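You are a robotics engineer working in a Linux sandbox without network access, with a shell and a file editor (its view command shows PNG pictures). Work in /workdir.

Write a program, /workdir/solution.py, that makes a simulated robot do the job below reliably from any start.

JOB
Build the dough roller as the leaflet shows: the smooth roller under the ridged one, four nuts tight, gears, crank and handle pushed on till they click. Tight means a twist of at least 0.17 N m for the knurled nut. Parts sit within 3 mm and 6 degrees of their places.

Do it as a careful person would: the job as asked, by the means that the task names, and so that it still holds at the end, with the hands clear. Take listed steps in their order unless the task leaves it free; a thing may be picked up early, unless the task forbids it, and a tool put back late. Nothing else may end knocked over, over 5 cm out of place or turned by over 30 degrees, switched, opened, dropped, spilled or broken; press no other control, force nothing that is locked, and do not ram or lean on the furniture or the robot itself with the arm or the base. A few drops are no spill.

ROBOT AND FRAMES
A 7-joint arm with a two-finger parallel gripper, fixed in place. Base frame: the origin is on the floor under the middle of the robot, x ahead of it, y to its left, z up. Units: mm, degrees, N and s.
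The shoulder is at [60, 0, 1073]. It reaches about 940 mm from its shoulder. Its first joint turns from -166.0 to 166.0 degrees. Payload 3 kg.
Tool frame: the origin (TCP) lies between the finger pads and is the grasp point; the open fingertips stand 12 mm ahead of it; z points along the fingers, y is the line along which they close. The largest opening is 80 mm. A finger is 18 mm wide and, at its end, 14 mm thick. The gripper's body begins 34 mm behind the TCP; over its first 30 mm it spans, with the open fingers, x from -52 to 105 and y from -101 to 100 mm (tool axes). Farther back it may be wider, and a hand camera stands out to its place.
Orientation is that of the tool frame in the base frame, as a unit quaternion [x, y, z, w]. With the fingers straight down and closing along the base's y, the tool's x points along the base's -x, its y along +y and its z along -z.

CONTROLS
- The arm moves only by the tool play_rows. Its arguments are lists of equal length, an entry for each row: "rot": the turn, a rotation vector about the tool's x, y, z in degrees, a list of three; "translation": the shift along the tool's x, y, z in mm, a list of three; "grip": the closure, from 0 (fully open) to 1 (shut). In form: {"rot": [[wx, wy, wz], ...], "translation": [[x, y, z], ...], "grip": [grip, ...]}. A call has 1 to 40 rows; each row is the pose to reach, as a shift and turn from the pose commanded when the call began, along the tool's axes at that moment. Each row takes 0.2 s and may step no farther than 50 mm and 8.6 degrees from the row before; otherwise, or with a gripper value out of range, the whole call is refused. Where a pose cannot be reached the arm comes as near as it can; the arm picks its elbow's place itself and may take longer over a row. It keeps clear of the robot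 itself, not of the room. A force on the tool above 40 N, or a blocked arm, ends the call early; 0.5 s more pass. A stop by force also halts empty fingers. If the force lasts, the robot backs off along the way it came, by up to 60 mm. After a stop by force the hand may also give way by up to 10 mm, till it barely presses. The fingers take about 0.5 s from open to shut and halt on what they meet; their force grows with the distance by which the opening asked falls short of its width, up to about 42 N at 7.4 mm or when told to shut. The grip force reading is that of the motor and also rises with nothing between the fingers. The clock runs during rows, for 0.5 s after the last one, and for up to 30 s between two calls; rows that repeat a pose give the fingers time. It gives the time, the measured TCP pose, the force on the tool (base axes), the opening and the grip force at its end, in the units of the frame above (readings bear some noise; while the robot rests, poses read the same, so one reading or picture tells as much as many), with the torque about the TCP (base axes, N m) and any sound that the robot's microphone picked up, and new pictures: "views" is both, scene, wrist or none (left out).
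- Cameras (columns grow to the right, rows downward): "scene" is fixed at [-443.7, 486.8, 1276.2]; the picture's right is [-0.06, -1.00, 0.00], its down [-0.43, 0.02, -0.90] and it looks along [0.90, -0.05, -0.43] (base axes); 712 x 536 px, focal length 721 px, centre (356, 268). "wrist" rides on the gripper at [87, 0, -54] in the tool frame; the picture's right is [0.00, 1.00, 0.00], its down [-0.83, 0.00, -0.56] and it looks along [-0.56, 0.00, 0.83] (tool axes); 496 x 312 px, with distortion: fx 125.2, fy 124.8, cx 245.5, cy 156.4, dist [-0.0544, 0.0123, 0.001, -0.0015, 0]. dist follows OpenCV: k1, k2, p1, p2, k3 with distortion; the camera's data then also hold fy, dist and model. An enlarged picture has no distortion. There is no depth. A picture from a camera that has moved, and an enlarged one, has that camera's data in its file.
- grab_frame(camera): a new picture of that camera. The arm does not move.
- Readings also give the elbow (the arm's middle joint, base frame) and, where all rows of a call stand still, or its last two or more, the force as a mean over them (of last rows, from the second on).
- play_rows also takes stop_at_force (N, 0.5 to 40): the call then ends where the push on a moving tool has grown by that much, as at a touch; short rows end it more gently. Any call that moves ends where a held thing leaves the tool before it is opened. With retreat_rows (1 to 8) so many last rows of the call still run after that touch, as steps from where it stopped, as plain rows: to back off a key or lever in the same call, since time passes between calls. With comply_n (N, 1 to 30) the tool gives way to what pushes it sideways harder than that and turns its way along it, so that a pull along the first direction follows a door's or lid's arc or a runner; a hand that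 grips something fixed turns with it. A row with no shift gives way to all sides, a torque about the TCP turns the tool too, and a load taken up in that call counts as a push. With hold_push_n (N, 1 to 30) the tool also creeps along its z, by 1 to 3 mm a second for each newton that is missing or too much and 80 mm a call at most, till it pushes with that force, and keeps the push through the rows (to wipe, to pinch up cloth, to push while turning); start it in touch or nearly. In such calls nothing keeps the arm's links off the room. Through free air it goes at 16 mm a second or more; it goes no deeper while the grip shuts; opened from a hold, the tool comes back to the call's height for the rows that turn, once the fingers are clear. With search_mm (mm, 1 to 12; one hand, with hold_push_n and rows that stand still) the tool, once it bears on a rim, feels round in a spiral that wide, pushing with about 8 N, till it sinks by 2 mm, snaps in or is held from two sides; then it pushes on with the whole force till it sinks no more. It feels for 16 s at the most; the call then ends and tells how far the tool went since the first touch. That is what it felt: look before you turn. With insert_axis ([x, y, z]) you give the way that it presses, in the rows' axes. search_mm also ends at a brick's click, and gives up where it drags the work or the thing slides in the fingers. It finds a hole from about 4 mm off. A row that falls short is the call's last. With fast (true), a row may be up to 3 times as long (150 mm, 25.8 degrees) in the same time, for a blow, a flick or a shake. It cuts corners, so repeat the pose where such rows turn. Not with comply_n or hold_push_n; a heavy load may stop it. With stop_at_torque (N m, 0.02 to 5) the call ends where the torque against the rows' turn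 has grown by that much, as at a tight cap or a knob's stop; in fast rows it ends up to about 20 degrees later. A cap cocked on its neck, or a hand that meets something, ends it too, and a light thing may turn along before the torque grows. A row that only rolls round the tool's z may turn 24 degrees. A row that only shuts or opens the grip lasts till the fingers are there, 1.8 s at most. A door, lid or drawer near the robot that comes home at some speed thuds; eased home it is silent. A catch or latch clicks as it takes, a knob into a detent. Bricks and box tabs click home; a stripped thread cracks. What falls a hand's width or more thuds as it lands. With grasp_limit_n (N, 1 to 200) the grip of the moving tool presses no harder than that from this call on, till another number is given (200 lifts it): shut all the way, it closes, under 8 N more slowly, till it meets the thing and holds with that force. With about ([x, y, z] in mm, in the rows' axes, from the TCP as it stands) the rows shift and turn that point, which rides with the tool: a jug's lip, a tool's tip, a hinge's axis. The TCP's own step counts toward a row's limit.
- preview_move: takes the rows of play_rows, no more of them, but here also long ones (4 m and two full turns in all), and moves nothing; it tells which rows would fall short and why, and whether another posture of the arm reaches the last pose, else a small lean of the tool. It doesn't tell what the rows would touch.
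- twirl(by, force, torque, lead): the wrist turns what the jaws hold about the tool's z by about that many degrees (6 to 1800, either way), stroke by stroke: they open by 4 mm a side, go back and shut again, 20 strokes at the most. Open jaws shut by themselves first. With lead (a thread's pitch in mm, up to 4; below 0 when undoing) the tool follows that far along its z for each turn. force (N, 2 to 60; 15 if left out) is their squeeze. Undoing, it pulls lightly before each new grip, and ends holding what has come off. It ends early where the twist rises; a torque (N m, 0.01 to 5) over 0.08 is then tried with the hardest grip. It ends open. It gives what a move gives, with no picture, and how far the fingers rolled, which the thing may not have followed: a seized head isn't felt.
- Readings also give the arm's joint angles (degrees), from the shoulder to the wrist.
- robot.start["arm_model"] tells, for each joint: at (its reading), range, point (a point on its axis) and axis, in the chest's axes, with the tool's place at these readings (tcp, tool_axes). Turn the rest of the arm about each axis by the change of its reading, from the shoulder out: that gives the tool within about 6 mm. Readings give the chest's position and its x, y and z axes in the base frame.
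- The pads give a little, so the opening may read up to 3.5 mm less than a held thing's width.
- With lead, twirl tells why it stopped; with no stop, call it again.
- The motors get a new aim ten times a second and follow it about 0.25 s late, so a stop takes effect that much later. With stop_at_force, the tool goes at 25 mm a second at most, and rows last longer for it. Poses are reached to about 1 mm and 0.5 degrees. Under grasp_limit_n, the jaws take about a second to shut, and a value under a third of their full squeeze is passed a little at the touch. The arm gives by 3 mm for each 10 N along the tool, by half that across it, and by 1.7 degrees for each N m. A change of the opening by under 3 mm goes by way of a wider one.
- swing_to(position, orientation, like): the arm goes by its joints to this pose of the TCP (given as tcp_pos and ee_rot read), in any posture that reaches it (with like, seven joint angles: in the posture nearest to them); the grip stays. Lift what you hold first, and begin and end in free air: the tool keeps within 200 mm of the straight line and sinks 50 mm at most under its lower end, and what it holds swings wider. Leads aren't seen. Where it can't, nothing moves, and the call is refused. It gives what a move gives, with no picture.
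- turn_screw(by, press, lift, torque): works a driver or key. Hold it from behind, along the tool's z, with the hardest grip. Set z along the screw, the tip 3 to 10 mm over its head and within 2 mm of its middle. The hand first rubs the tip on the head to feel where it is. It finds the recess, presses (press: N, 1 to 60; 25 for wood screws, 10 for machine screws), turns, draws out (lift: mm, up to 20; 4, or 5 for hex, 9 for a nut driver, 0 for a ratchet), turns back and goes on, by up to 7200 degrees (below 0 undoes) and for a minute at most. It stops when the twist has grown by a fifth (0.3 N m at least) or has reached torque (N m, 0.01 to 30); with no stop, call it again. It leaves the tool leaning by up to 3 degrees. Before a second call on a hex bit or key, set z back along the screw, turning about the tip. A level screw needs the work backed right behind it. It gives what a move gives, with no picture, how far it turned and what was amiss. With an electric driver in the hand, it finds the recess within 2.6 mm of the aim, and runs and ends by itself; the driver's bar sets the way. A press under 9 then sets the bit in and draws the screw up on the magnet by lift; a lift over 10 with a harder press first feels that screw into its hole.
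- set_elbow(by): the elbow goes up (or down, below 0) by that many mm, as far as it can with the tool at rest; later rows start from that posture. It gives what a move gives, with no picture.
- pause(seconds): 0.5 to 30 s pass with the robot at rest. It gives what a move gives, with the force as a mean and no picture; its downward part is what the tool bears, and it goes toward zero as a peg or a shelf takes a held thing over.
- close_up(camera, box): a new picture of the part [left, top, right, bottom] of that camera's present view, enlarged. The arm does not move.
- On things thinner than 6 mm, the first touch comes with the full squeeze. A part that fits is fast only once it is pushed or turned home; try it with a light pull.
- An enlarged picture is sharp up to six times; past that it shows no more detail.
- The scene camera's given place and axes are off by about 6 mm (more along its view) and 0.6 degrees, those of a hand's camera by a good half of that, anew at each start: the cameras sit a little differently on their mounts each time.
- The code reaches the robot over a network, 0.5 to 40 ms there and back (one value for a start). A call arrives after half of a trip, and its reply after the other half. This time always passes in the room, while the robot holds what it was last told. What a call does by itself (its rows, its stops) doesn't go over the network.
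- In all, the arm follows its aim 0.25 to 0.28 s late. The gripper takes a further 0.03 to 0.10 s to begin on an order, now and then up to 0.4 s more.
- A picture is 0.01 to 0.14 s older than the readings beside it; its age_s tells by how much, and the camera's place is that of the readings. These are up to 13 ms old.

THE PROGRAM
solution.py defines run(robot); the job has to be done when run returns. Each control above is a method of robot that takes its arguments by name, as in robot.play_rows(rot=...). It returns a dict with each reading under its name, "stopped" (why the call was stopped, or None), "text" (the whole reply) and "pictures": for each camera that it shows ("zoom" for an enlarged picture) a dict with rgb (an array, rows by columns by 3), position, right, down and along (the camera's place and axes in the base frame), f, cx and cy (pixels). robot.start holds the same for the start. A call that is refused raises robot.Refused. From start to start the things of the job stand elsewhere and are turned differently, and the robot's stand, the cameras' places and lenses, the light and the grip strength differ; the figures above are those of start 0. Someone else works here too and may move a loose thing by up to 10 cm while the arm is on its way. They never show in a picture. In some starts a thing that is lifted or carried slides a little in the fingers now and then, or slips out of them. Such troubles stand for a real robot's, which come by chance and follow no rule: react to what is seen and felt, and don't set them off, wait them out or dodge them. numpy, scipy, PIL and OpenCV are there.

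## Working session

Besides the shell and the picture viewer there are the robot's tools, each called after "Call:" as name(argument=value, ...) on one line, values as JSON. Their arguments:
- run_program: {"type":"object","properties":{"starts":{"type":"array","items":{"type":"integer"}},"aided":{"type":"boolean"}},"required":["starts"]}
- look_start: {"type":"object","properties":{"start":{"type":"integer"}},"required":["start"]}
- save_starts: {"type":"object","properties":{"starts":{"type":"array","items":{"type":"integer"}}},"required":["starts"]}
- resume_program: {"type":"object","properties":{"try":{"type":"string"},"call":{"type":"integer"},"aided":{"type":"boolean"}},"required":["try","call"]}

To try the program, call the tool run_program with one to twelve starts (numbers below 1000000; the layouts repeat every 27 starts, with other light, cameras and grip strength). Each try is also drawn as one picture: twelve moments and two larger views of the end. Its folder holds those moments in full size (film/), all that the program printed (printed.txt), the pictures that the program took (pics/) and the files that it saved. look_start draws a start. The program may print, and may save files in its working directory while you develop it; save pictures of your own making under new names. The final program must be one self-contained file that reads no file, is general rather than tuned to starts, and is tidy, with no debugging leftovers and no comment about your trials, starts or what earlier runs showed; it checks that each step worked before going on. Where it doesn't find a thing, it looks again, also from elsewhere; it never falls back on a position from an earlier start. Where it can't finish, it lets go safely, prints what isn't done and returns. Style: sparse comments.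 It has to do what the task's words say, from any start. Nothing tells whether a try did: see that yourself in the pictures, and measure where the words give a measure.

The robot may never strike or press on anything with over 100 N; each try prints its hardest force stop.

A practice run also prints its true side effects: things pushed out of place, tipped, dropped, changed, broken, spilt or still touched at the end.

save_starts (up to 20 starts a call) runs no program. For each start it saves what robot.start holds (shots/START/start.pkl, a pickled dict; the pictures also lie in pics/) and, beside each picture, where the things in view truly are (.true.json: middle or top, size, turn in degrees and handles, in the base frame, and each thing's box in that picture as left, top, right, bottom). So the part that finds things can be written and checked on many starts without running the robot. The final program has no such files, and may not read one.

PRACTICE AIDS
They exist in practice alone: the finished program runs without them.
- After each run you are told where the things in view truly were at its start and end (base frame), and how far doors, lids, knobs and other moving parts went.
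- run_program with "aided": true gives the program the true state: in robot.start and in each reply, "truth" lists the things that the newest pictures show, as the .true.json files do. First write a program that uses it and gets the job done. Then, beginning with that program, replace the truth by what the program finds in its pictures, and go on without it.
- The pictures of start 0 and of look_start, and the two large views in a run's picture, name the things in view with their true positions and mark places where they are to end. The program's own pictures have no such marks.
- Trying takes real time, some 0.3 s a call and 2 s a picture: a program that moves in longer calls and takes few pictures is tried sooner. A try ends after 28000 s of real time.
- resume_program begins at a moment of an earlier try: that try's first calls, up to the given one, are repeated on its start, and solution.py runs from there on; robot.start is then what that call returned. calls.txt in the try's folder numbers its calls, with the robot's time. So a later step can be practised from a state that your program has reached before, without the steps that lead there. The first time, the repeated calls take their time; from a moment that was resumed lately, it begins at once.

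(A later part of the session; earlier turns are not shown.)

```bash
cd /workdir/dev/src; cat g_survey.py h_world.py i_plan.py j_job.py
```

```text
# ---------------------------------------------------------------- the base and the camera's mount


class Trouble(Exception):
    """A step that did not work."""


def look_pose(target, R, distance):
    return pose(target - R @ (CAMERA + distance * SIGHT), R)


def picture_of(arm, shape, T, margin=10.0):
    centre = shape.corners.mean(0)
    return arm.picture(apply(T, shape.corners + margin * np.sign(shape.corners - centre)))


def locate_base(arm):
    scene, shoulder = View(arm.robot.start['pictures']['scene']), arm.kinematics.shoulder
    guesses = find_base([scene, arm.camera], shoulder)
    for attempt, azimuth in enumerate((0, 35, -35, 70, 15, -15, 50, -50)):
        if guesses:
            offset = guesses[0][1][:3, 3] - shoulder
            azimuth, radius = heading(offset) + 8 * (attempt % 3), np.clip(norm(offset[:2]) - 130 + 40 * (attempt % 3), 330, 650)
        else:
            radius = 420
        arm.travel(pose(shoulder + turn(Z, azimuth) @ [radius, 0, 0], tool_axes(azimuth)), shoulder[2])
        guesses = find_base([scene, arm.wide_picture()], shoulder)
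        if guesses:
            T = guesses[0][1]
            view = picture_of(arm, BASE, T, 50)
            away = unit(T[:3, 3] - scene.eye)
            fit = max((fit_pose([view], BASE, shifted(T, d * away), (25, 25, 25, 0.5, 0.5, 5),
                                reaches=(20, 16, 12, 9, 6, 4, 3, 2, 1.2)) for d in (0, -25, 25, -50, 50)), key=lambda f: f.share)
            note('base', guesses[0][0], fit.share, fit.spread, fit.T[:3, 3])  # dev
            if fit.share > 0.72:
                return fit.T
            guesses = guesses[attempt % 2:]
    raise Trouble('the base was not found')


def board_colour(views):
    points = np.array([(x, y, 0) for x in range(-200, 201, 10) for y in range(-120, 121, 10) if abs(x) > 110 or abs(y) > 85])
    rgb = np.vstack([v.rgb[uv[seen, 1], uv[seen, 0]] for v in views for uv, seen in [in_view(v, points)]]).astype(float)
    rgb = rgb[(rgb.max(1) < 245) & (rgb.max(1) > 50)]
    return np.median(rgb / rgb.mean(1, keepdims=True), axis=0)


def calibrate(arm):
    """Fits the camera's mount and the base together, from all round, and takes the kit's frame."""
    arm.rebase(locate_base(arm))
    views = []
    for spin, lean in ((0, 22), (90, 25), (90, -22), (180, 22), (250, 0), (-20, -10)):
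        T = look_pose((0, 0, 70), tool_axes(spin, lean * X), 340)
        if arm.reaches(T):
            arm.travel(T, 230)
            views.append(picture_of(arm, BASE, np.eye(4), 15))
    terms = [(v, BASE, lambda x, v=v: inv(v.given @ twist(x[6:])) @ twist(x[:6])) for v in views]
    fit = fit_edges(terms, (10, 10, 10, 0.3, 0.3, 2, 5, 5, 5, 0.6, 0.6, 0.6), reaches=(12, 9, 6, 4, 3, 2, 1.2, 0.8, 0.6, 0.6))
    note('mount', fit.x, fit.sigma, fit.share, fit.spread)  # dev
    if fit.share < 0.6:
        raise Trouble('the base could not be measured')
    arm.mount, arm.cast = twist(fit.x[6:]), board_colour(views)
    arm.rebase(twist(fit.x[:6]))


def within_reach(arm, T):
    inward = unit((arm.kinematics.shoulder - T[:3, 3]) * [1, 1, 0])
    poses = [shifted(T, d * inward) for d in range(0, 400, 25)]
    return poses[int(np.argmax(arm.kinematics.solve(poses)[1] > 6))]


def survey(arm, stations):
    """Enlarged pictures of the work surface from these (x, spin)."""
    views = []
    for x, spin in stations:
        arm.travel(within_reach(arm, pose((x, -20, 300), tool_axes(spin))), 300)
        for ahead, side in itertools.product((-100, 110), (-170, 170) if spin == 90 else (-70, 70)):
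            cell = [(x, -10, 20) + turn(Z, spin) @ [ahead + 130 * a, side + 190 * b, 0] for a, b in SIGNS]
            if abs(np.mean(cell, 0)[0]) < 520:
                views.append(arm.picture(cell))
    return views
# ---------------------------------------------------------------- what stands where


class Thing:
    def __init__(self, kind, T):
        self.kind, self.shape, self.built = kind, kind.shape, False
        self.put(T)

    def put(self, T):
        """Takes a new pose; a round part's turn about its axis is set level."""
        axis = self.kind.axis
        if axis is not None:
            way = T[:3, :3] @ axis
            facing = turn(Z, heading(way)) if axis[0] else np.eye(3)
            T = pose(T[:3, 3], align(facing @ axis, way) @ facing)
        self.T = T

    @property
    def middle(self):
        return apply(self.T, self.shape.middle)

    @property
    def corners(self):
        return apply(self.T, self.shape.corners)


def floor_at(points, margin=2.0):
    on_board = ((points[..., :2] > BOARD[0] - margin) & (points[..., :2] < BOARD[1] + margin)).all(-1)
    return np.where(on_board, 0.0, TABLE)


def gaps(points, poses, lo, hi):
    """For each pose, the least distance from the points to boxes that ride with it."""
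    least = np.full(len(poses), 99.0)
    lo, hi = (np.broadcast_to(a, (len(poses),) + a.shape[-2:]).astype(np.float32) for a in (lo, hi))
    middle, half = (lo + hi) / 2, (hi - lo) / 2
    for i in np.array_split(np.arange(len(poses)), len(poses) // 60 + 1) if len(poses) else ():
        corners = box_corners(poses[i], lo[i], hi[i]).reshape(-1, 3)
        near = points[((points > corners.min(0) - 30) & (points < corners.max(0) + 30)).all(1)]
        if len(near):
            q = (poses[i, :3, :3].transpose(0, 2, 1) @ (near.T - poses[i, :3, 3:])).astype(np.float32)
            for b in range(lo.shape[1]):
                d = np.abs(q - middle[i, b, :, None]) - half[i, b, :, None]
                least[i] = np.minimum(least[i], np.maximum(np.maximum(d[:, 0], d[:, 1]), d[:, 2]).min(1))
    return np.minimum(least, 30)


def box_corners(poses, lo, hi):
    pick = np.array(list(itertools.product((False, True), repeat=3)))
    corners = np.where(pick, hi[..., None, :], lo[..., None, :]).reshape(len(poses), 8 * lo.shape[-2], 3)
    return corners @ poses[:, :3, :3].transpose(0, 2, 1) + poses[:, None, :3, 3]


def jaw_boxes(inner, outer):
    """The hand's boxes, with the fingers anywhere between two openings."""
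    inner, outer = np.broadcast_arrays(np.atleast_1d(inner) / 2, np.atleast_1d(outer) / 2)
    lo, hi = (np.tile(corner, (len(inner), 1, 1)) for corner in hand_boxes(0).transpose(1, 0, 2))
    lo[:, [0, 2], 1] += inner[:, None]
    hi[:, [0, 2], 1] += outer[:, None]
    lo[:, [1, 3], 1] -= outer[:, None]
    hi[:, [1, 3], 1] -= inner[:, None]
    return lo, hi


class World:
    def __init__(self):
        self.things = []
        self.fixed = [(BASE, np.eye(4)), (EASEL, np.eye(4))]

    def bodies(self, without=None):
        return self.fixed + [(t.shape, t.T) for t in self.things if t is not without]

    def points(self, without=None):
        return np.vstack([apply(T, shape.skin) for shape, T in self.bodies(without)])

    def loose(self, kind=None):
        return [t for t in self.things if not t.built and kind in (None, t.kind)]

    def add(self, kind, T):
        """Notes a part, and the cradle under it if it lies in one."""
        thing = Thing(kind, T)
        self.things.append(thing)
        if kind.cradle and abs(T[2, 3] + kind.cradle.lo[2]) < 2.5 and abs(T[2, 0]) < 0.08:
            self.fixed.append((kind.cradle, pose(T[:3, 3], turn(Z, heading(T[:3, 0])))))
        return thing

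    def clashes(self, kind, T, without=None):
        paint = apply(T, kind.paint)
        return any(shape.holds(apply(inv(P), paint), 1.0).mean() > 0.15 for shape, P in self.bodies(without)
                   if shape is not kind.cradle)


def hand_room(points, poses, inner, outer):
    """The hand's least distance from the points and the work surface."""
    lo, hi = (np.broadcast_to(a, (len(poses),) + a.shape[1:]) for a in jaw_boxes(inner, outer))
    corners = box_corners(poses, lo, hi)
    room = (corners[..., 2] - floor_at(corners)).min(1) + 2
    for part in (slice(0, 4), slice(4, None)):
        i = np.flatnonzero(room > 0)
        room[i] = np.minimum(room[i], gaps(points, poses[i], lo[i, part], hi[i, part]))
    return room


def load_room(points, poses, shape):
    """The least distance of a carried shape at these poses from the points."""
    return gaps(points, poses, np.array([h.min(0) for h in shape.hulls]), np.array([h.max(0) for h in shape.hulls]))


def arm_room(points, joints):
    """The least distance of the wrist and forearm from the points and the work surface."""
    centres = np.stack([joints[:, 5] + k * (joints[:, 3] - joints[:, 5]) for k in (0, 0.25, 0.5)], 1)
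    high = points[points[:, 2] > 30][::3]
    return np.minimum(cKDTree(high).query(centres)[0], centres[..., 2]).min(1) - 75


def at_rest(kind, T):
    """The nearby pose in which the part would lie level on the board, the table or its cradle, if there is one."""
    ups = [S[:3, :3] @ up for up, _, _ in kind.rests for S in kind.symmetry]
    if kind.axis is not None:
        level = T[2, :3] - (T[2, :3] @ kind.axis) * kind.axis
        ups += [unit(level)] if norm(level) > 0.5 else []
    up = T[:3, :3] @ max(ups, key=lambda u: T[2, :3] @ u)
    R = align(up, Z) @ T[:3, :3]
    drop = -(kind.shape.corners @ R[2]).min()
    heights = [drop + floor_at(T[:3, 3])] + ([-kind.cradle.lo[2]] if kind.cradle and abs(R[2, 0]) < 0.1 else [])
    return [pose((*T[:2, 3], z), R) for z in heights if abs(z - T[2, 3]) < 7 and angle(up, Z) < 12]


def refine(views, kind, T, reaches=(3, 2, 1.5, 1, 0.7)):
    """The best fit near T; lying level counts for a little more than leaning."""
    free = fit_pose(views, kind.shape, T, (4, 4, 4, 5, 5, 5), reaches=reaches)
    level = [fit_pose(views, kind.shape, P, (3, 3, 0.4, 0.2, 0.2, 5), reaches=reaches[-4:]) for P in at_rest(kind, free.T)]
    return max(level + [free], key=lambda f: f.share - 0.04 * (f is free))


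def evidence(views, shape, T, rival):
    """Edges found less edges missed, among those that the rival pose would not have."""
    total = 0.0
    others = cKDTree(apply(rival, shape.rows[:, :3]))
    for view in views:
        M = view.to_camera @ T
        points, uv, normals, weights = seen_edges(view, shape, M)
        own = (others.query(apply(T, points))[0] > 2.2) & (cKDTree(shape.rows[:, :3]).query(points)[0] < 0.01) if len(points) else []
        if np.any(own):
            scale = view.focal[0] / norm(M[:3, 3])
            offset, contrast = view.find_edges(uv[own], normals[own], max(1.5, 0.8 * scale))
            hit = np.clip((contrast - 1) / 5, 0, 1) * (np.abs(offset) < max(1.2, 0.7 * scale))
            total += min(1.0, scale / 2) * (weights[own] * (hit - 0.4)).sum()
    return total


def right_way_round(views, kind, T):
    for twin in kind.twins:
        rival = T @ twin
        lead = evidence(views, kind.shape, T, rival) - evidence(views, kind.shape, rival, T) + 0.7 * (T[2, 2] - rival[2, 2]) * (kind.axis is None)
        note('  twin', kind.name, lead, T[2, 2])  # dev
        if lead < 0:
            T = rival
    return T


def locate(views, kind, spots, rests, heights, world, count, without=None):
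    """Poses of up to count parts of a kind that clash with nothing known."""
    found = []
    for T in search(views, kind, spots, rests, heights):
        if not world.clashes(kind, T, without):
            fit = refine(views, kind, T, (3, 2, 1.5, 1))
            agreed = match(views, kind, fit.T[None, :3, :3], fit.T[None, :3, 3])[0]
            if fit.share > 0.45 and agreed > 0.22:
                found.append((fit.share + agreed, fit.T))
    chosen = []
    for merit, T in sorted(found, key=lambda f: -f[0]):
        paint = apply(T, kind.paint)
        if len(chosen) < count and not any(kind.shape.holds(apply(inv(P), paint), 2.0).any() for P in chosen):
            note('  found', kind.name, merit, T[:3, 3], T[2, :3])  # dev
            chosen.append(right_way_round(views, kind, T))
    return chosen
# ---------------------------------------------------------------- planning grasps

STEEPEST = 62.0
LEAST_ROOM = 2.5


class Grasps:
    """Tool poses in a part's frame, with the width between the pads, the pinch's axis and a cost."""

    def __init__(self, poses, widths, costs):
        self.poses, self.widths, self.costs = np.array(poses), np.array(widths, float), np.array(costs, float)


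def grasps_of(kind):
    if not hasattr(kind, 'grasps'):
        pad = np.array(list(itertools.product(np.linspace(-8, 8, 7), [0], np.linspace(-7, 11, 7))))
        rows, known = [], set()
        for closing, width, *grid in kind.pinches:
            poses = []
            for degrees, sign, p in itertools.product(np.arange(0, 360, kind.step), (1, -1), itertools.product(*grid)):
                ahead = turn(closing, degrees) @ across(closing)[0]
                G = pose(p, np.column_stack([np.cross(sign * closing, ahead), sign * closing, ahead]))
                keys = [row.tobytes() for row in np.round(kind.symmetry @ G, 2) + 0.0]
                if keys[0] not in known:
                    known.update(keys)
                    poses.append(G)
            poses = np.array(poses)
            pads = [(pad + side * (width / 2 - 2.2) * Y) @ poses[:, :3, :3].transpose(0, 2, 1) + poses[:, None, :3, 3] for side in (-1, 1)]
            touch = np.minimum(*(kind.shape.holds(points).mean(1) for points in pads))
            touch /= touch.max()
            lo, hi = jaw_boxes(width, width)
            room = gaps(kind.shape.skin, poses, lo[:, 4:], hi[:, 4:])
            rows += [(G, width, 1.5 * (1 - t) ** 2 + 0.3 * (width > 70)) for G, t, r in zip(poses, touch, room) if t > 0.33 and r > 4]
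        kind.grasps = Grasps(*zip(*rows))
    return kind.grasps


class Seat:
    """Where a part is to go: its poses, the way it comes from, and the distance at which it begins to enter.

    short: the distances before its place at which it may be let go. suits picks out the grasps that can do it.
    """

    def __init__(self, poses, way, mouth, short=(0,), suits=None):
        self.poses, self.way, self.mouth, self.short, self.suits = poses, way, mouth, short, suits
        self.run = mouth + 12


class Choice:
    """A grasp G at the part's pose T, with the jaws' opening and the distance short of the place."""

    def __init__(self, cost, G, width, T, opening, short):
        self.cost, self.G, self.width, self.T, self.opening, self.short = cost, G, width, T, opening, short
        self.tool = T @ G


class Planner:
    def __init__(self, kinematics, world):
        self.kinematics, self.world = kinematics, world

    def choices(self, thing, seat, grasps, wanted, plays, symmetry):
        """For each wanted grasp, its cheapest clear and reachable use at the seat."""
        places = np.array([T @ S for T in seat.poses for S in symmetry])
        g, s = (a.ravel() for a in np.meshgrid(np.flatnonzero(wanted), np.arange(len(places))))
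        tilt = np.degrees(np.arccos(np.clip(-(places[s, 2, :3] * grasps.poses[g, :3, 2]).sum(1), -1, 1)))
        g, s, tilt = (a[tilt < STEEPEST] for a in (g, s, tilt))
        if not len(g):
            return {}
        tools, widths = places[s] @ grasps.poses[g], grasps.widths[g]
        lever = np.linalg.norm((places[s, :3, 3] - tools[:, :3, 3])[:, :2], axis=1)
        base = (tilt / 45) ** 2 + thing.kind.heavy * (lever / 30) ** 2
        points = self.world.points(thing)
        cost, opening, short = np.full(len(g), np.inf), np.zeros(len(g)), np.zeros(len(g))
        for gap, play in itertools.product(seat.short, plays):
            extra = gap / 20 + (plays[0] - play) / 12
            i = np.flatnonzero(base + extra < cost)
            wide = np.minimum(widths[i] + play, 80)
            room = np.full(len(i), 99.0)
            for d in np.linspace(gap, max(gap, seat.run), int(max(0, seat.run - gap) / 25) + 2):
                j = np.flatnonzero(room > LEAST_ROOM)
                if len(j):
                    room[j] = np.minimum(room[j], hand_room(points, shifted(tools[i[j]], d * seat.way), widths[i[j]], wide[j]))
            trial = np.where(room > LEAST_ROOM, base[i] + extra + (np.maximum(8 - room, 0) / 4) ** 2, np.inf)
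            better = trial < cost[i]
            cost[i[better]], opening[i[better]], short[i[better]] = trial[better], wide[better], gap
        for d in (0, 1):
            i = np.flatnonzero(np.isfinite(cost))
            if len(i):
                reach = shifted(tools[i], np.outer(np.maximum(short[i], d * seat.run), seat.way))
                _, slack, joints = self.kinematics.solve(reach)
                fine = (slack > 2) & (arm_room(points, joints) > 0)
                cost[i] += np.where(fine, (np.maximum(16 - slack, 0) / 14) ** 2, np.inf)
        best = {}
        for i in np.argsort(cost):
            if np.isfinite(cost[i]) and g[i] not in best:
                best[g[i]] = Choice(cost[i], grasps.poses[g[i]], widths[i], places[s[i]], opening[i], short[i])
        return best

    def picks(self, thing, T, wanted):
        return self.choices(thing, Seat([T], Z, 33), grasps_of(thing.kind), wanted, (15, 7), thing.kind.symmetry)

    def fits(self, thing, seat):
        grasps = grasps_of(thing.kind)
        wanted = [seat.suits is None or seat.suits(G) for G in grasps.poses]
        return self.choices(thing, seat, grasps, wanted, (6,), thing.kind.symmetry)

    def fit_as_held(self, thing, seat, G, width):
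        return self.choices(thing, seat, Grasps([G], [width], [0]), [True], (6,), thing.kind.symmetry).get(0)

    def mask(self, kind, indices):
        return np.isin(np.arange(len(grasps_of(kind).poses)), list(indices))

    def direct(self, thing, fits):
        """The cheapest pick from which the part can go straight to its seat."""
        costs = grasps_of(thing.kind).costs
        picks = self.picks(thing, thing.T, self.mask(thing.kind, fits))
        ranked = sorted((picks[g].cost + fits[g].cost + costs[g], g) for g in picks)
        return (ranked[0][0], picks[ranked[0][1]], fits[ranked[0][1]]) if ranked else (np.inf, None, None)

    def free_spots(self, thing, count=3):
        spots = np.array([(x, y, 0.0) for x in range(-390, 400, 20) for y in range(-160, 200, 20)])
        points = self.world.points(thing)
        room = cKDTree(points[points[:, 2] > 2, :2]).query(spots[:, :2])[0] - thing.shape.radius
        distance = np.linalg.norm((spots - self.kinematics.shoulder)[:, :2], axis=1)
        merit = np.where(room > 4, np.minimum(room, 70) - np.maximum(np.abs(distance - 560) - 80, 0) / 2, -np.inf)
        chosen = []
        for i in np.argsort(-merit):
            if len(chosen) < count and np.isfinite(merit[i]) and all(norm(spots[i] - p) > 70 for p in chosen):
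                chosen.append(spots[i])
        return chosen

    def staged(self, thing, fits):
        """A pick and a place to set the part down, from which it is fewer regrasps from its seat."""
        kind, grasps = thing.kind, grasps_of(thing.kind)
        faces = [align(up, Z) for up, _, _ in kind.rests]
        faces = [pose((0, 0, -(kind.shape.corners @ R[2]).min()), R) for R in faces if steady(kind, R)]
        usable = []
        for F in faces:
            tools = (F @ kind.symmetry)[:, None] @ grasps.poses
            fine = -tools[..., 2, 2] > np.cos(np.radians(STEEPEST))
            widths = np.broadcast_to(grasps.widths, fine.shape)[fine]
            fine[fine] = hand_room(np.zeros((0, 3)), tools[fine], widths, widths + 7) > LEAST_ROOM
            usable.append(fine.any(0))
        picks = self.picks(thing, thing.T, np.any(usable, axis=0)) if faces else {}
        note('  staging', kind.name, len(faces), len(picks))  # dev
        onward, spots, best = self.mask(kind, fits), self.free_spots(thing), (np.inf, None, None)
        for regrasps in range(1, 4):
            fresh = [i for i, u in enumerate(usable) if (u & onward).any()]
            for spot, i, yaw in itertools.product(spots, fresh, range(0, 360, 45)):
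                T = pose(spot, turn(Z, yaw)) @ faces[i]
                cheap = sorted((g for g in picks if usable[i][g]), key=lambda g: picks[g].cost + grasps.costs[g])[:40]
                downs = self.picks(thing, T, self.mask(kind, cheap))
                if downs:
                    cost, g = min((picks[g].cost + downs[g].cost + grasps.costs[g], g) for g in downs)
                    later = sorted(np.flatnonzero(onward & usable[i]), key=lambda g: grasps.costs[g] + (fits[g].cost if g in fits else 0))
                    ups = self.picks(thing, T, self.mask(kind, later[:40])) if cost < best[0] else {}
                    cost += min((c.cost + grasps.costs[g] + (fits[g].cost if g in fits else 0) for g, c in ups.items()), default=np.inf)
                    if cost + 2 * regrasps < best[0]:
                        best = (cost + 2 * regrasps, picks[g], downs[g])
            if best[1]:
                break
            onward = np.any([usable[i] for i in fresh] + [onward], axis=0)
        return best


def steady(kind, R):
    """Whether the part stands firm when turned so."""
    corners = kind.shape.corners @ R.T
    foot = corners[corners[:, 2] < corners[:, 2].min() + 0.5, :2].astype(np.float32)
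    return len(foot) > 2 and cv2.pointPolygonTest(cv2.convexHull(foot), tuple((R @ kind.shape.middle)[:2]), True) > 7


def seats():
    """The leaflet's steps, in order; the handle's place depends on the crank."""
    def on_rods(x, height, z):
        mouth = ROD_TOP - z + height / 2
        return Seat([pose((x, 0, z))], Z, mouth, sorted({0, *range(10, int(mouth - height - 15), 10)}))

    def axial(G):
        return abs(G[2, 2]) > 0.999 and norm(G[:2, 3]) < 1 and -9 < G[2, 3] * G[2, 2] < -7

    steps = [(RAMP, Seat([pose((0, RAMP_Y, PLATE + 25))], Z, PEG_TOP - PLATE)), (FEED, Seat([pose((0, FEED_Y, PLATE + 38))], Z, PEG_TOP - PLATE))]
    steps += [(TALL, on_rods(x, 55, LOWER - 27.5)) for x in (-ROD_X, ROD_X)]
    steps += [(SMOOTH, Seat([pose((0, 0, LOWER))], Z, 42, (0, 8, 12, 16, 20, 24, 28)))]
    steps += [(MIDDLE, on_rods(x, 42, UPPER - 21)) for x in (-ROD_X, ROD_X)]
    steps += [(RIDGED, Seat([pose((0, 0, UPPER))], Z, 6))]
    steps += [(CAP, on_rods(x, 24, CAP_TOP - 12)) for x in (-ROD_X, ROD_X)]
    steps += [(GUARD, Seat([pose((0, 0, CAP_TOP))], Z, ROD_TOP - CAP_TOP))]
    steps += [(NUT, Seat([pose((a * ROD_X, b * ROD_Y, GUARD_TOP + 7))], Z, ROD_TOP - GUARD_TOP, suits=axial)) for a, b in SIGNS]
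    steps += [(GEAR, Seat([pose((COLLAR + 6, 0, z))], X, mouth)) for z, mouth in ((LOWER, 29.5), (UPPER, 11.5))]
    steps += [(CRANK, Seat([pose((COLLAR + 12, 0, LOWER)) @ S for S in spins(X, 15)], X, 17.5, suits=lambda G: abs(G[1, 1]) > 0.9))]
    return steps + [(HANDLE, None)]
# ---------------------------------------------------------------- the job

STATIONS = [(390, 90), (130, 90), (-130, 90), (-390, 90)]
MORE_STATIONS = [(-380, 0), (-280, 180), (250, 0), (380, 180)]


class Job:
    def __init__(self, robot):
        self.arm, self.world = Arm(robot), World()
        self.held, self.G = None, None

    @property
    def planner(self):
        return Planner(self.arm.kinematics, self.world)

    # Looking

    def take_stock(self):
        spots = np.array([(x, y, 0.0) for x in range(-580, 520, 7) for y in range(-240, 260, 7)])
        spots = spots[~EASEL.holds(spots + Z, -5) & ~BASE.holds(spots + Z)]
        views = survey(self.arm, STATIONS)
        keep('survey', dict(views=views, frame=inv(self.arm.to_frame)))  # dev
        for kind in KINDS:
            heights = (-3,) if kind.colour in ('white', 'steel') else (0, -10)
            for T in locate(views, kind, spots, kind.usual, heights, self.world, kind.count):
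                self.world.add(kind, T)

    def photograph(self, shape, T, margin=12.0, without=None):
        view = picture_of(self.arm, shape, T, margin)
        view.blockers += [(s, P, -0.5) for s, P in self.world.bodies(without) if s is not shape or norm(P - T) > 1e-6]
        return view

    def look_at(self, thing):
        """Measures a loose thing from here; false if it is not where it was."""
        view = self.photograph(thing.shape, thing.T, 15, thing)
        fit = refine([view], thing.kind, thing.T, (4, 3, 2, 1.5, 1, 0.7))
        paint = colour_score([view], thing.kind.colour, apply(fit.T, thing.kind.paint)[None])[0]
        note('look', thing.kind.name, fit.share, paint, 'moved', fit.T[:3, 3] - thing.T[:3, 3], rotvec(fit.T @ inv(thing.T)))  # dev
        show(view, thing.shape, fit.T)  # dev
        if fit.share < 0.45 or paint < 0.5:
            return False
        thing.put(right_way_round([view], thing.kind, fit.T))
        return True

    def measure_hold(self):
        """Measures how the held thing lies in the fingers."""
        thing, arm = self.held, self.arm
        T = arm.T @ inv(self.G)
        view = self.photograph(thing.shape, T, 10, thing)
        fit = fit_pose([view], thing.shape, T, (2, 0.7, 2, 0.7, 3, 0.7), arm.T, reaches=(3, 2, 1.5, 1, 0.7, 0.5))
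        note('hold', thing.kind.name, fit.share, fit.x, fit.sigma)  # dev
        show(view, thing.shape, fit.T)  # dev
        self.G = inv(fit.T) @ arm.T

    # Moving

    def go(self, T):
        """Takes the hand to T by the lowest clear way."""
        arm = self.arm
        points = self.world.points(self.held)

        def room(poses):
            poses = np.array(poses)
            least = hand_room(points, poses, 0, max(arm.width, 80 * (1 - arm.closure)))
            if self.held:
                carried = poses @ inv(self.G)
                lowest = (self.held.shape.corners @ carried[:, 2, :3].T).min(0) + carried[:, 2, 3]
                least = np.minimum(np.minimum(least, lowest), load_room(points, carried, self.held.shape))
            return least

        need = min(22.0, *(room([arm.T, T]) - 1)) if arm.off(T)[0] < 60 else 22.0
        for height in np.arange(min(arm.T[2, 3], T[2, 3]), 440, 20):
            rows = [raised(arm.T, height)] + arm.arc(raised(arm.T, height), raised(T, height))
            rows += [between(A, B, 2)[0] for A, B in zip(rows, rows[1:])]
            if room(rows).min() >= need and arm_room(points, arm.kinematics.solve(rows)[2]).min() > 0:
                break
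        if not arm.travel(T, height):
            raise Trouble('the arm was stopped on its way: ' + arm.stopped)
        note('go', T[:3, 3], 'height', height, 'off', arm.off(T), arm.q)  # dev
        arm.settle(T, 2.0)

    def pick(self, thing, choice):
        arm = self.arm
        arm.settle(shifted(choice.tool, 22 * Z), 1.2)
        if not arm.move(choice.tool, 10, stop_at_force=8):
            note('pick stopped', arm.stopped, arm.force, arm.off(choice.tool))  # dev
            raise Trouble('the fingers met something on the way down')
        arm.settle(choice.tool, 0.9)
        note('at grasp', arm.T[:3, 3] - choice.tool[:3, 3], arm.force)  # dev
        self.G = inv(choice.T) @ arm.T
        self.G = self.G @ pose((0, (inv(self.G) @ choice.G)[1, 3], 0))
        arm.grip(0)
        note('gripped', arm.width, choice.width, arm.force, arm.reply['grip_force'])  # dev
        self.held = thing
        arm.shift(45 * Z, 12)
        note('lifted', arm.width, arm.force, arm.stopped)  # dev
        self.measure_hold()

    def aimed(self, T):
        """The tool's pose that puts the held thing at T."""
        return T @ self.G

    def fit_in(self, seat, choice):
        arm, thing = self.arm, self.held
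        self.go(shifted(self.aimed(choice.T), seat.run * seat.way))
        self.measure_hold()
        check_base(self)  # dev
        goal = self.aimed(choice.T)
        arm.settle(shifted(goal, (seat.mouth + 3) * seat.way), 0.5, 4)
        note('at mouth', arm.T[:3, 3] - goal[:3, 3], arm.force)  # dev
        start = arm.T
        arm.shift(-(3 + min(10, seat.mouth - choice.short)) * seat.way, 3, stop_at_force=5)
        note('entering', arm.T[:3, 3] - goal[:3, 3], arm.force, arm.stopped)  # dev
        insertion(self, seat, choice, goal)  # dev

    def step(self, kind, seat):
        planner = self.planner
        fits = planner.fits(self.world.loose(kind)[0], seat)
        (cost, pick, fit), thing = min(((planner.direct(t, fits), t) for t in self.world.loose(kind)), key=lambda a: a[0][0])
        for attempt in range(3):
            if not pick:
                raise Trouble('no way to grasp the ' + kind.name)
            self.arm.aim_opening(pick.opening)
            above = shifted(pick.tool, 65 * Z)
            self.go(above)
            if not self.look_at(thing):
                raise Trouble('the ' + kind.name + ' is gone')
            cost, pick, fit = planner.direct(thing, fits)
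            if pick and max(self.arm.off(shifted(pick.tool, 65 * Z))) < 12:
                break
        note('plan', kind.name, pick.width, pick.G[:3, 3], desc(pick), desc(fit))  # dev
        self.arm.aim_opening(pick.opening)
        self.pick(thing, pick)
        self.fit_in(seat, fit)
```

```bash
cd /workdir/runs; ls; ls 009_start7; cat 009_start7/log.txt | cut -c1-260 | tail -70
```

```text
002_start0
003_start2
004_start2
005_start11
005_start3
005_start4
005_start7
006_start4
007_start0
007_start1
007_start5
007_start8
008_start11
008_start14
008_start17
008_start19
008_start2
008_start3
008_start6
008_start9
009_start4
009_start7
calls.txt
film
film.png
log.txt
pics
printed.txt
solution.py
state_31.pkl
state_52.pkl
state_86.pkl
survey.pkl
texts.txt
v0034.jpg
v0041.jpg
v0045.jpg
v0046.jpg
v0052.jpg
v0059.jpg
v0061.jpg
v0064.jpg
v0071.jpg
v0075.jpg
v0076.jpg
v0086.jpg
v0091.jpg
[31 36]   found middle block 1.20 [-473.48 -195.98   15.62] [0.05 0.   1.  ]
[31 36]   found middle block 1.11 [-145.93   69.42   26.15] [ 0.03 -0.01  1.  ]
[31 36]   found cap block 1.18 [-191.59 -183.67    3.76] [-0.02  0.03  1.  ]
[31 36]   twin cap block 7.66 1.00
[31 36]   found cap block 1.11 [-152.62  -25.67   12.74] [-0.  0.  1.]
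[31 36]   twin cap block 29.73 1.00
[31 36]   found gear 1.05 [275.05  14.47  20.06] [0.   0.11 0.99]
[31 36]   found gear 0.92 [275.02 -59.94  21.13] [-0.    0.1   0.99]
[31 36]   found knurled nut 1.38 [420.62  94.43   5.83] [-0.2  -0.16  0.97]
[31 36]   found knurled nut 1.04 [134.78  66.17   7.01] [ 0. -0.  1.]
[31 36]   found knurled nut 0.98 [212.67  41.99   6.89] [0. 0. 1.]
[31 36]   found knurled nut 0.98 [158.79  -5.74   7.04] [0. 0. 1.]
[31 36]   found crank handle 1.04 [367.4  -96.64  14.95] [ 0.   -0.17  0.99]
[31 36]   twin crank handle -2.21 0.99
[31 36]   found outlet ramp 1.09 [-239.85  101.01   24.98] [-0. -0.  1.]
[31 36]   found roller crank 1.15 [334.46   8.26  18.97] [0. 0. 1.]
[31 36] CHECKPOINT 0
[32 68] go [-247.48   88.09   86.97] height 86.97 off (2.53 0.57) [66.4 39.6 -5.8 97.   5.9 43.1 42.3]
[34 69] look outlet ramp 0.90 0.91 moved [ 0.92 -1.7   0.09] [-0.02 -0.02 -0.02]
[34 69] plan outlet ramp 44.00 [15.  0. -3.] c0.2 tilt0 lean(+0.0 -0.0) spin59 z22 op59 sh0 | c0.4 tilt0 lean(+0.0 +0.0) spin-180 z36 op50 sh0 |
[38 73] at grasp [-0.45  0.49  0.37] [-0.13  0.7  -0.6 ]
[39 74] gripped 43.90 44.00 [-0.92 -0.33  1.2 ] 44.40
[40 76] lifted 43.90 [-0.22 -0.08 -1.5 ] None
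[41 76] hold outlet ramp 0.79 [ 0.67  0.21 -1.62 -0.24 -0.68  0.11] [0.32 0.21 0.35 0.5  0.35 0.32]
[44 84] go [ 14.19 -46.75  56.92] height 216.92 off (0.78 0.37) [ 39.4  23.7  -2.2 131.8   1.1  24.1 -99.5]
[45 84] hold outlet ramp 0.86 [-0.72  0.13  0.35 -0.13 -0.01  0.15] [0.34 0.2  0.35 0.52 0.36 0.33]
[46 84] base now 0.83 124 [1.24 1.43 0.69 0.   0.01 0.02] [0.19 0.34 0.33 0.05 0.05 0.16]
[47 85] at mouth [ 0.29  0.38 13.12] [ 0.84 -0.59 -2.1 ]
[48 86] entering [-0.43 -0.09  5.52] [ 0.13 -0.58 -1.9 ] stopped in row 5: the force on the tool changed by as much as was asked; the commanded pose now lies on the row's line, as far along as the tool got
[49 87] down [ 0.06 -0.04  3.42] [0.43 0.01 1.6 ] stopped in row 2: the force on the tool changed by as much as was asked; the commanded pose now lies on the row's line, as far along as the tool got
[50 88] released 49.90 [-0.  -0.  -0.2]
[52 89] placed 0.96 [-0.24  0.32  3.43 -0.77  1.    0.43]
[52 89] CHECKPOINT 1
[55 98] go [-451.22   93.35  126.  ] height 199.70 off (1.46 0.48) [81.4 51.8 -8.2 68.5  7.9 59.  91.7]
[59 100] look feed block 0.67 0.88 moved [-2.13 -0.88  4.78] [ 4.3   0.69 -1.18]
[59 100]   twin feed block 10.76 1.00
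[60 106] go [-425.94  103.54  118.7 ] height 118.70 off (1.48 0.20) [ 59.1  51.1  21.2  75.2 -22.1  52.2 -74.2]
[61 106] look feed block 0.57 0.91 moved [-0.14  2.18  0.56] [ 1.27  1.7  -0.05]
[61 106]   twin feed block 11.13 0.99
[62 111] go [-453.17   93.53  119.21] height 119.13 off (0.46 0.53) [ 83.7  48.9 -10.2  76.9   9.8  47.8  92.6]
[64 112] look feed block 0.62 0.88 moved [-0.31 -1.46 -0.51] [ 0.16 -0.89  0.01]
[64 112]   twin feed block 10.46 0.99
[64 112] plan feed block 44.00 [-15.   0.  16.] c0.3 tilt7 lean(-0.0 +0.1) spin-157 z54 op59 sh0 | c0.4 tilt0 lean(+0.0 +0.0) spin-0 z68 op50 sh0 |
[68 121] at grasp [-0.42 -0.15  0.18] [-0.43  0.   -0.7 ]
[69 122] gripped 45.50 44.00 [-0.12  1.01  2.49] 44.10
[70 123] lifted 44.40 [ 0.92  0.18 -3.3 ] None
[71 123] hold feed block 0.39 [ 0.12  0.08  1.72 -0.01 -0.74 -0.55] [0.48 0.34 0.38 0.62 0.54 0.38]
[74 133] go [-14.21  49.08  92.08] height 252.08 off (1.21 0.15) [ 48.9  30.6  -8.5 112.    8.2  37.8  79.7]
[75 133] hold feed block 0.47 [ 0.71 -0.49  0.72 -0.16 -0.3  -0.36] [0.49 0.27 0.22 0.62 0.37 0.26]
[76 133] base now 0.34 132 [-0.32 -0.18  0.28 -0.    0.    0.  ] [0.24 0.44 0.61 0.05 0.05 0.19]
[80 136] at mouth [-0.06  0.01 13.03] [-0.21  0.06 -2.1 ]
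[81 137] entering [-0.28 -0.07 11.63] [ 0.63 -0.51 -0.6 ] stopped in row 3: the force on the tool changed by as much as was asked; the commanded pose now lies on the row's line, as far along as the tool got
[82 154] searched [-1.14 -1.19 11.54] [1.43 0.44 5.89] None
[83 156] down [-0.94 -1.69 11.44] [ 0.13 -0.97  3.31] stopped in row 3: the force on the tool changed by as much as was asked; the commanded pose now lies on the row's line, as far along as the tool got
[84 157] released 49.70 [-0.43 -0.28 -0.1 ]
[86 158] placed 0.19 [0.05 0.38 0.72 0.2  0.11 0.52]
[86 158] CHECKPOINT 2
[89 169] go [-393.11 -164.74  110.1 ] height 190.10 off (2.49 0.30) [ 69.4  28.8  20.8 111.3 -21.5  71.4  -8.1]
[91 169] look tall block 0.25 0.74 moved [ 1.12 -1.73  1.99] [-0.26 -0.37 -1.05]
[91 169] Traceback (most recent call last):
  File "solution.py", line 1617, in run
    experiment(Recorder(robot))
    ~~~~~~~~~~^^^^^^^^^^^^^^^^^
  File "solution.py", line 1697, in experiment
    job.step(kind, seat)
    ~~~~~~~~^^^^^^^^^^^^
  File "solution.py", line 1551, in step
    raise Trouble('the ' + kind.name + ' is gone')
<run_path>.Trouble: the tall block is gone
```

```bash
cd /workdir/runs/009_start7; head -24 log.txt | cut -c1-220; cat /workdir/dev/ld.py /workdir/dev/lib.py; grep -n -A3 -E "^#(48|49|81|82|83|89|90) " texts.txt | cut -c1-700
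```

```text
[4 3] base 0.63 0.97 0.32 [497.07 356.32 757.18]
[14 24] mount [ 1.97  7.56 -4.98  0.37 -0.3   0.76  0.34 -0.17  7.11 -0.74  0.08 -0.85] [0.16 0.11 0.33 0.07 0.08 0.22 0.73 0.48 0.47 0.08 0.13 0.21] 0.78 0.66
[31 36]   found feed block 1.35 [-438.02   99.88   32.86] [-0.01  0.02  1.  ]
[31 36]   twin feed block 7.62 1.00
[31 36]   found ridged roller 0.80 [ 222.68 -162.     19.42] [0.   0.03 1.  ]
[31 36]   twin ridged roller 7.19 1.00
[31 36]   found smooth roller 0.78 [ -20.63 -161.75   22.06] [0.   0.08 1.  ]
[31 36]   twin smooth roller 6.89 1.00
[31 36]   found guard plate 1.10 [-290.88  -22.64    7.14] [0. 0. 1.]
[31 36]   found tall block 1.36 [-418.01  -39.71   22.76] [-0. -0.  1.]
[31 36]   twin tall block 12.89 1.00
[31 36]   found tall block 1.35 [-385.11 -168.47   25.52] [ 0.01 -0.    1.  ]
[31 36]   twin tall block 2.27 1.00
[31 36]   found middle block 1.20 [-473.48 -195.98   15.62] [0.05 0.   1.  ]
[31 36]   found middle block 1.11 [-145.93   69.42   26.15] [ 0.03 -0.01  1.  ]
[31 36]   found cap block 1.18 [-191.59 -183.67    3.76] [-0.02  0.03  1.  ]
[31 36]   twin cap block 7.66 1.00
[31 36]   found cap block 1.11 [-152.62  -25.67   12.74] [-0.  0.  1.]
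[31 36]   twin cap block 29.73 1.00
[31 36]   found gear 1.05 [275.05  14.47  20.06] [0.   0.11 0.99]
[31 36]   found gear 0.92 [275.02 -59.94  21.13] [-0.    0.1   0.99]
[31 36]   found knurled nut 1.38 [420.62  94.43   5.83] [-0.2  -0.16  0.97]
[31 36]   found knurled nut 1.04 [134.78  66.17   7.01] [ 0. -0.  1.]
[31 36]   found knurled nut 0.98 [212.67  41.99   6.89] [0. 0. 1.]
import pickle,numpy as np,cv2,sys
def load(run): return pickle.load(open(f'/workdir/runs/{run}/log.pkl','rb'))
def pic(r): return list(r['pictures'].values())[0]
def sheet(ims,cols,sc,out='/workdir/pics/a.jpg',labels=None):
    h=max(i.shape[0] for i in ims); w=max(i.shape[1] for i in ims); o=[]
    for k,i in enumerate(ims):
        c=np.zeros((h,w,3),np.uint8); c[:i.shape[0],:i.shape[1]]=i[...,::-1]
        c=cv2.resize(c,None,fx=sc,fy=sc,interpolation=cv2.INTER_CUBIC if sc>1 else cv2.INTER_AREA)
        if labels: cv2.putText(c,str(labels[k]),(4,14),0,.5,(0,255,255),1)
        o.append(c)
    while len(o)%cols: o.append(np.zeros_like(o[0]))
    cv2.imwrite(out,np.vstack([np.hstack(o[i:i+cols]) for i in range(0,len(o),cols)]),[cv2.IMWRITE_JPEG_QUALITY,92])
import glob,os
for _f in sorted(glob.glob('/workdir/dev/src/*.py')):
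    exec(compile(open(_f).read(),_f,'exec'))
from ld import *
np.set_printoptions(precision=2,suppress=True,linewidth=170)
def draw(view,items,sc=2,crop=None):
    im=cv2.resize(np.ascontiguousarray(view.rgb),None,fx=sc,fy=sc,interpolation=cv2.INTER_CUBIC)
    for shape,T in items:
        p,uv,n,w=seen_edges(view,shape,view.to_camera@T)
        for (u,v) in (uv+.5)*sc-.5: cv2.circle(im,(int(round(u*8)),int(round(v*8))),9,(255,0,255),-1,cv2.LINE_AA,3)
    return im
def note(*a): print(*a)
def keep(*a): pass
def unplain(t):
    if isinstance(t,dict) and 'view' in t:
        v=View.__new__(View); v.cast=None; v.__dict__.update(t['view']); v._smooth=None
        v.blockers=[(hand_shape(v.hand[1]),v.hand[0],1.5)] if hasattr(v,'hand') else []
        return v
    if isinstance(t,list): return [unplain(a) for a in t]
    if isinstance(t,dict): return {k:unplain(v) for k,v in t.items()}
    return t
def kept(run,name):
    return unplain(pickle.load(open(glob.glob(f'/workdir/runs/{run}*/{name}.pkl')[0],'rb')))
import json
def truth(s):
    s=int(str(s).split('start')[-1]); L={}
    for f in glob.glob(f'/workdir/shots/{s}/pics/*.true.json'):
        for t in json.load(open(f))['things']: L[(t['name'],tuple(t['centre']))]=t
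    return list(L.values())

def survey_data(r,n=14):
    d=kept(r,'survey')
    if 'kit' in d:
        cal=kept(r,'calibration')
        for v in cal+d['views']:
            m=inv(v.given)@v.T; v.given=inv(d['kit'])@v.given; v.correct(m); v.blockers=[(b[0],inv(d['kit'])@b[1],b[2]) for b in v.blockers]
        c=board_colour(cal)
        for v in d['views']: v.cast=c
    return d['views'][:n],d.get('kit',d.get('frame'))
360:#48 play_rows {'rot': (5, [0.0, 0.0, 0.0]), 'translation': (5, [-0.19, 0.08, 13.0]), 'grip': (5, 1.0), 'stop_at_force': 5}
361-time_s: 86.2
362-tcp_pos: [481.4, 316.6, 792.7]
363-ee_rot: [0.926, -0.376, 0.01, -0.003]
--
374:#49 play_rows {'rot': (2, [0.0, 0.0, 0.0]), 'translation': (2, [-0.12, 0.05, 8.52]), 'grip': (2, 1.0), 'stop_at_force': 10, 'comply_n': 3}
375-time_s: 87.2
376-tcp_pos: [481.8, 316.3, 790.6]
377-ee_rot: [0.926, -0.376, 0.002, -0.002]
--
730:#81 play_rows {'rot': (5, [0.0, 0.0, 0.0]), 'translation': (5, [-0.21, 0.05, 13.0]), 'grip': (5, 1.0), 'stop_at_force': 5}
731-time_s: 137.4
732-tcp_pos: [528.1, 405.1, 835.0]
733-ee_rot: [0.383, 0.924, 0.004, -0.006]
--
745:#82 play_rows {'rot': (2, [0.0, 0.0, 0.0]), 'translation': (2, [0.0, 0.0, 0.0]), 'grip': (2, 1.0), 'hold_push_n': 10, 'search_mm': 4, 'insert_axis': [-0.015800409626848685, 0.004136027353749314, 0.9998666112704001]}
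746-time_s: 154.5
747-tcp_pos: [526.7, 404.9, 834.9]
748-ee_rot: [0.379, 0.925, 0.006, -0.006]
--
761:#83 play_rows {'rot': (3, [0.0, 0.0, 0.0]), 'translation': (3, [-0.25, 0.01, 14.53]), 'grip': (3, 1.0), 'stop_at_force': 10, 'comply_n': 3}
762-time_s: 155.5
763-tcp_pos: [526.5, 404.4, 834.8]
764-ee_rot: [0.382, 0.924, 0.004, -0.009]
--
835:#89 play_rows {'rot': (3, [0.02, 0.19, -0.23]), 'translation': (3, [-37.34, 1.69, 69.54]), 'grip': (3, 0.0)}
836-time_s: 168.6
837-tcp_pos: [104.7, 514.1, 859.9]
838-ee_rot: [0.796, -0.549, 0.212, 0.141]
--
849:#90 play_rows {'rot': (1, [-0.15, -0.07, 0.26]), 'translation': (1, [-0.57, -2.23, -0.95]), 'grip': (1, 0.0)}
850-time_s: 169.3
851-tcp_pos: [107.5, 517.0, 860.1]
852-ee_rot: [0.794, -0.553, 0.211, 0.141]
```

```bash
cd /workdir/runs/009_start7; python -c "
import cv2,numpy as np
fs=['v0046','v0052','v0059','v0064','v0071','v0075','v0086','v0091']
ims=[cv2.resize(cv2.imread(f+'.jpg'),(744,468)) for f in fs]
cv2.imwrite('/workdir/pics/a.jpg',np.vstack([np.hstack(ims[i:i+2]) for i in range(0,8,2)]))"
```

```text
(no output)
```

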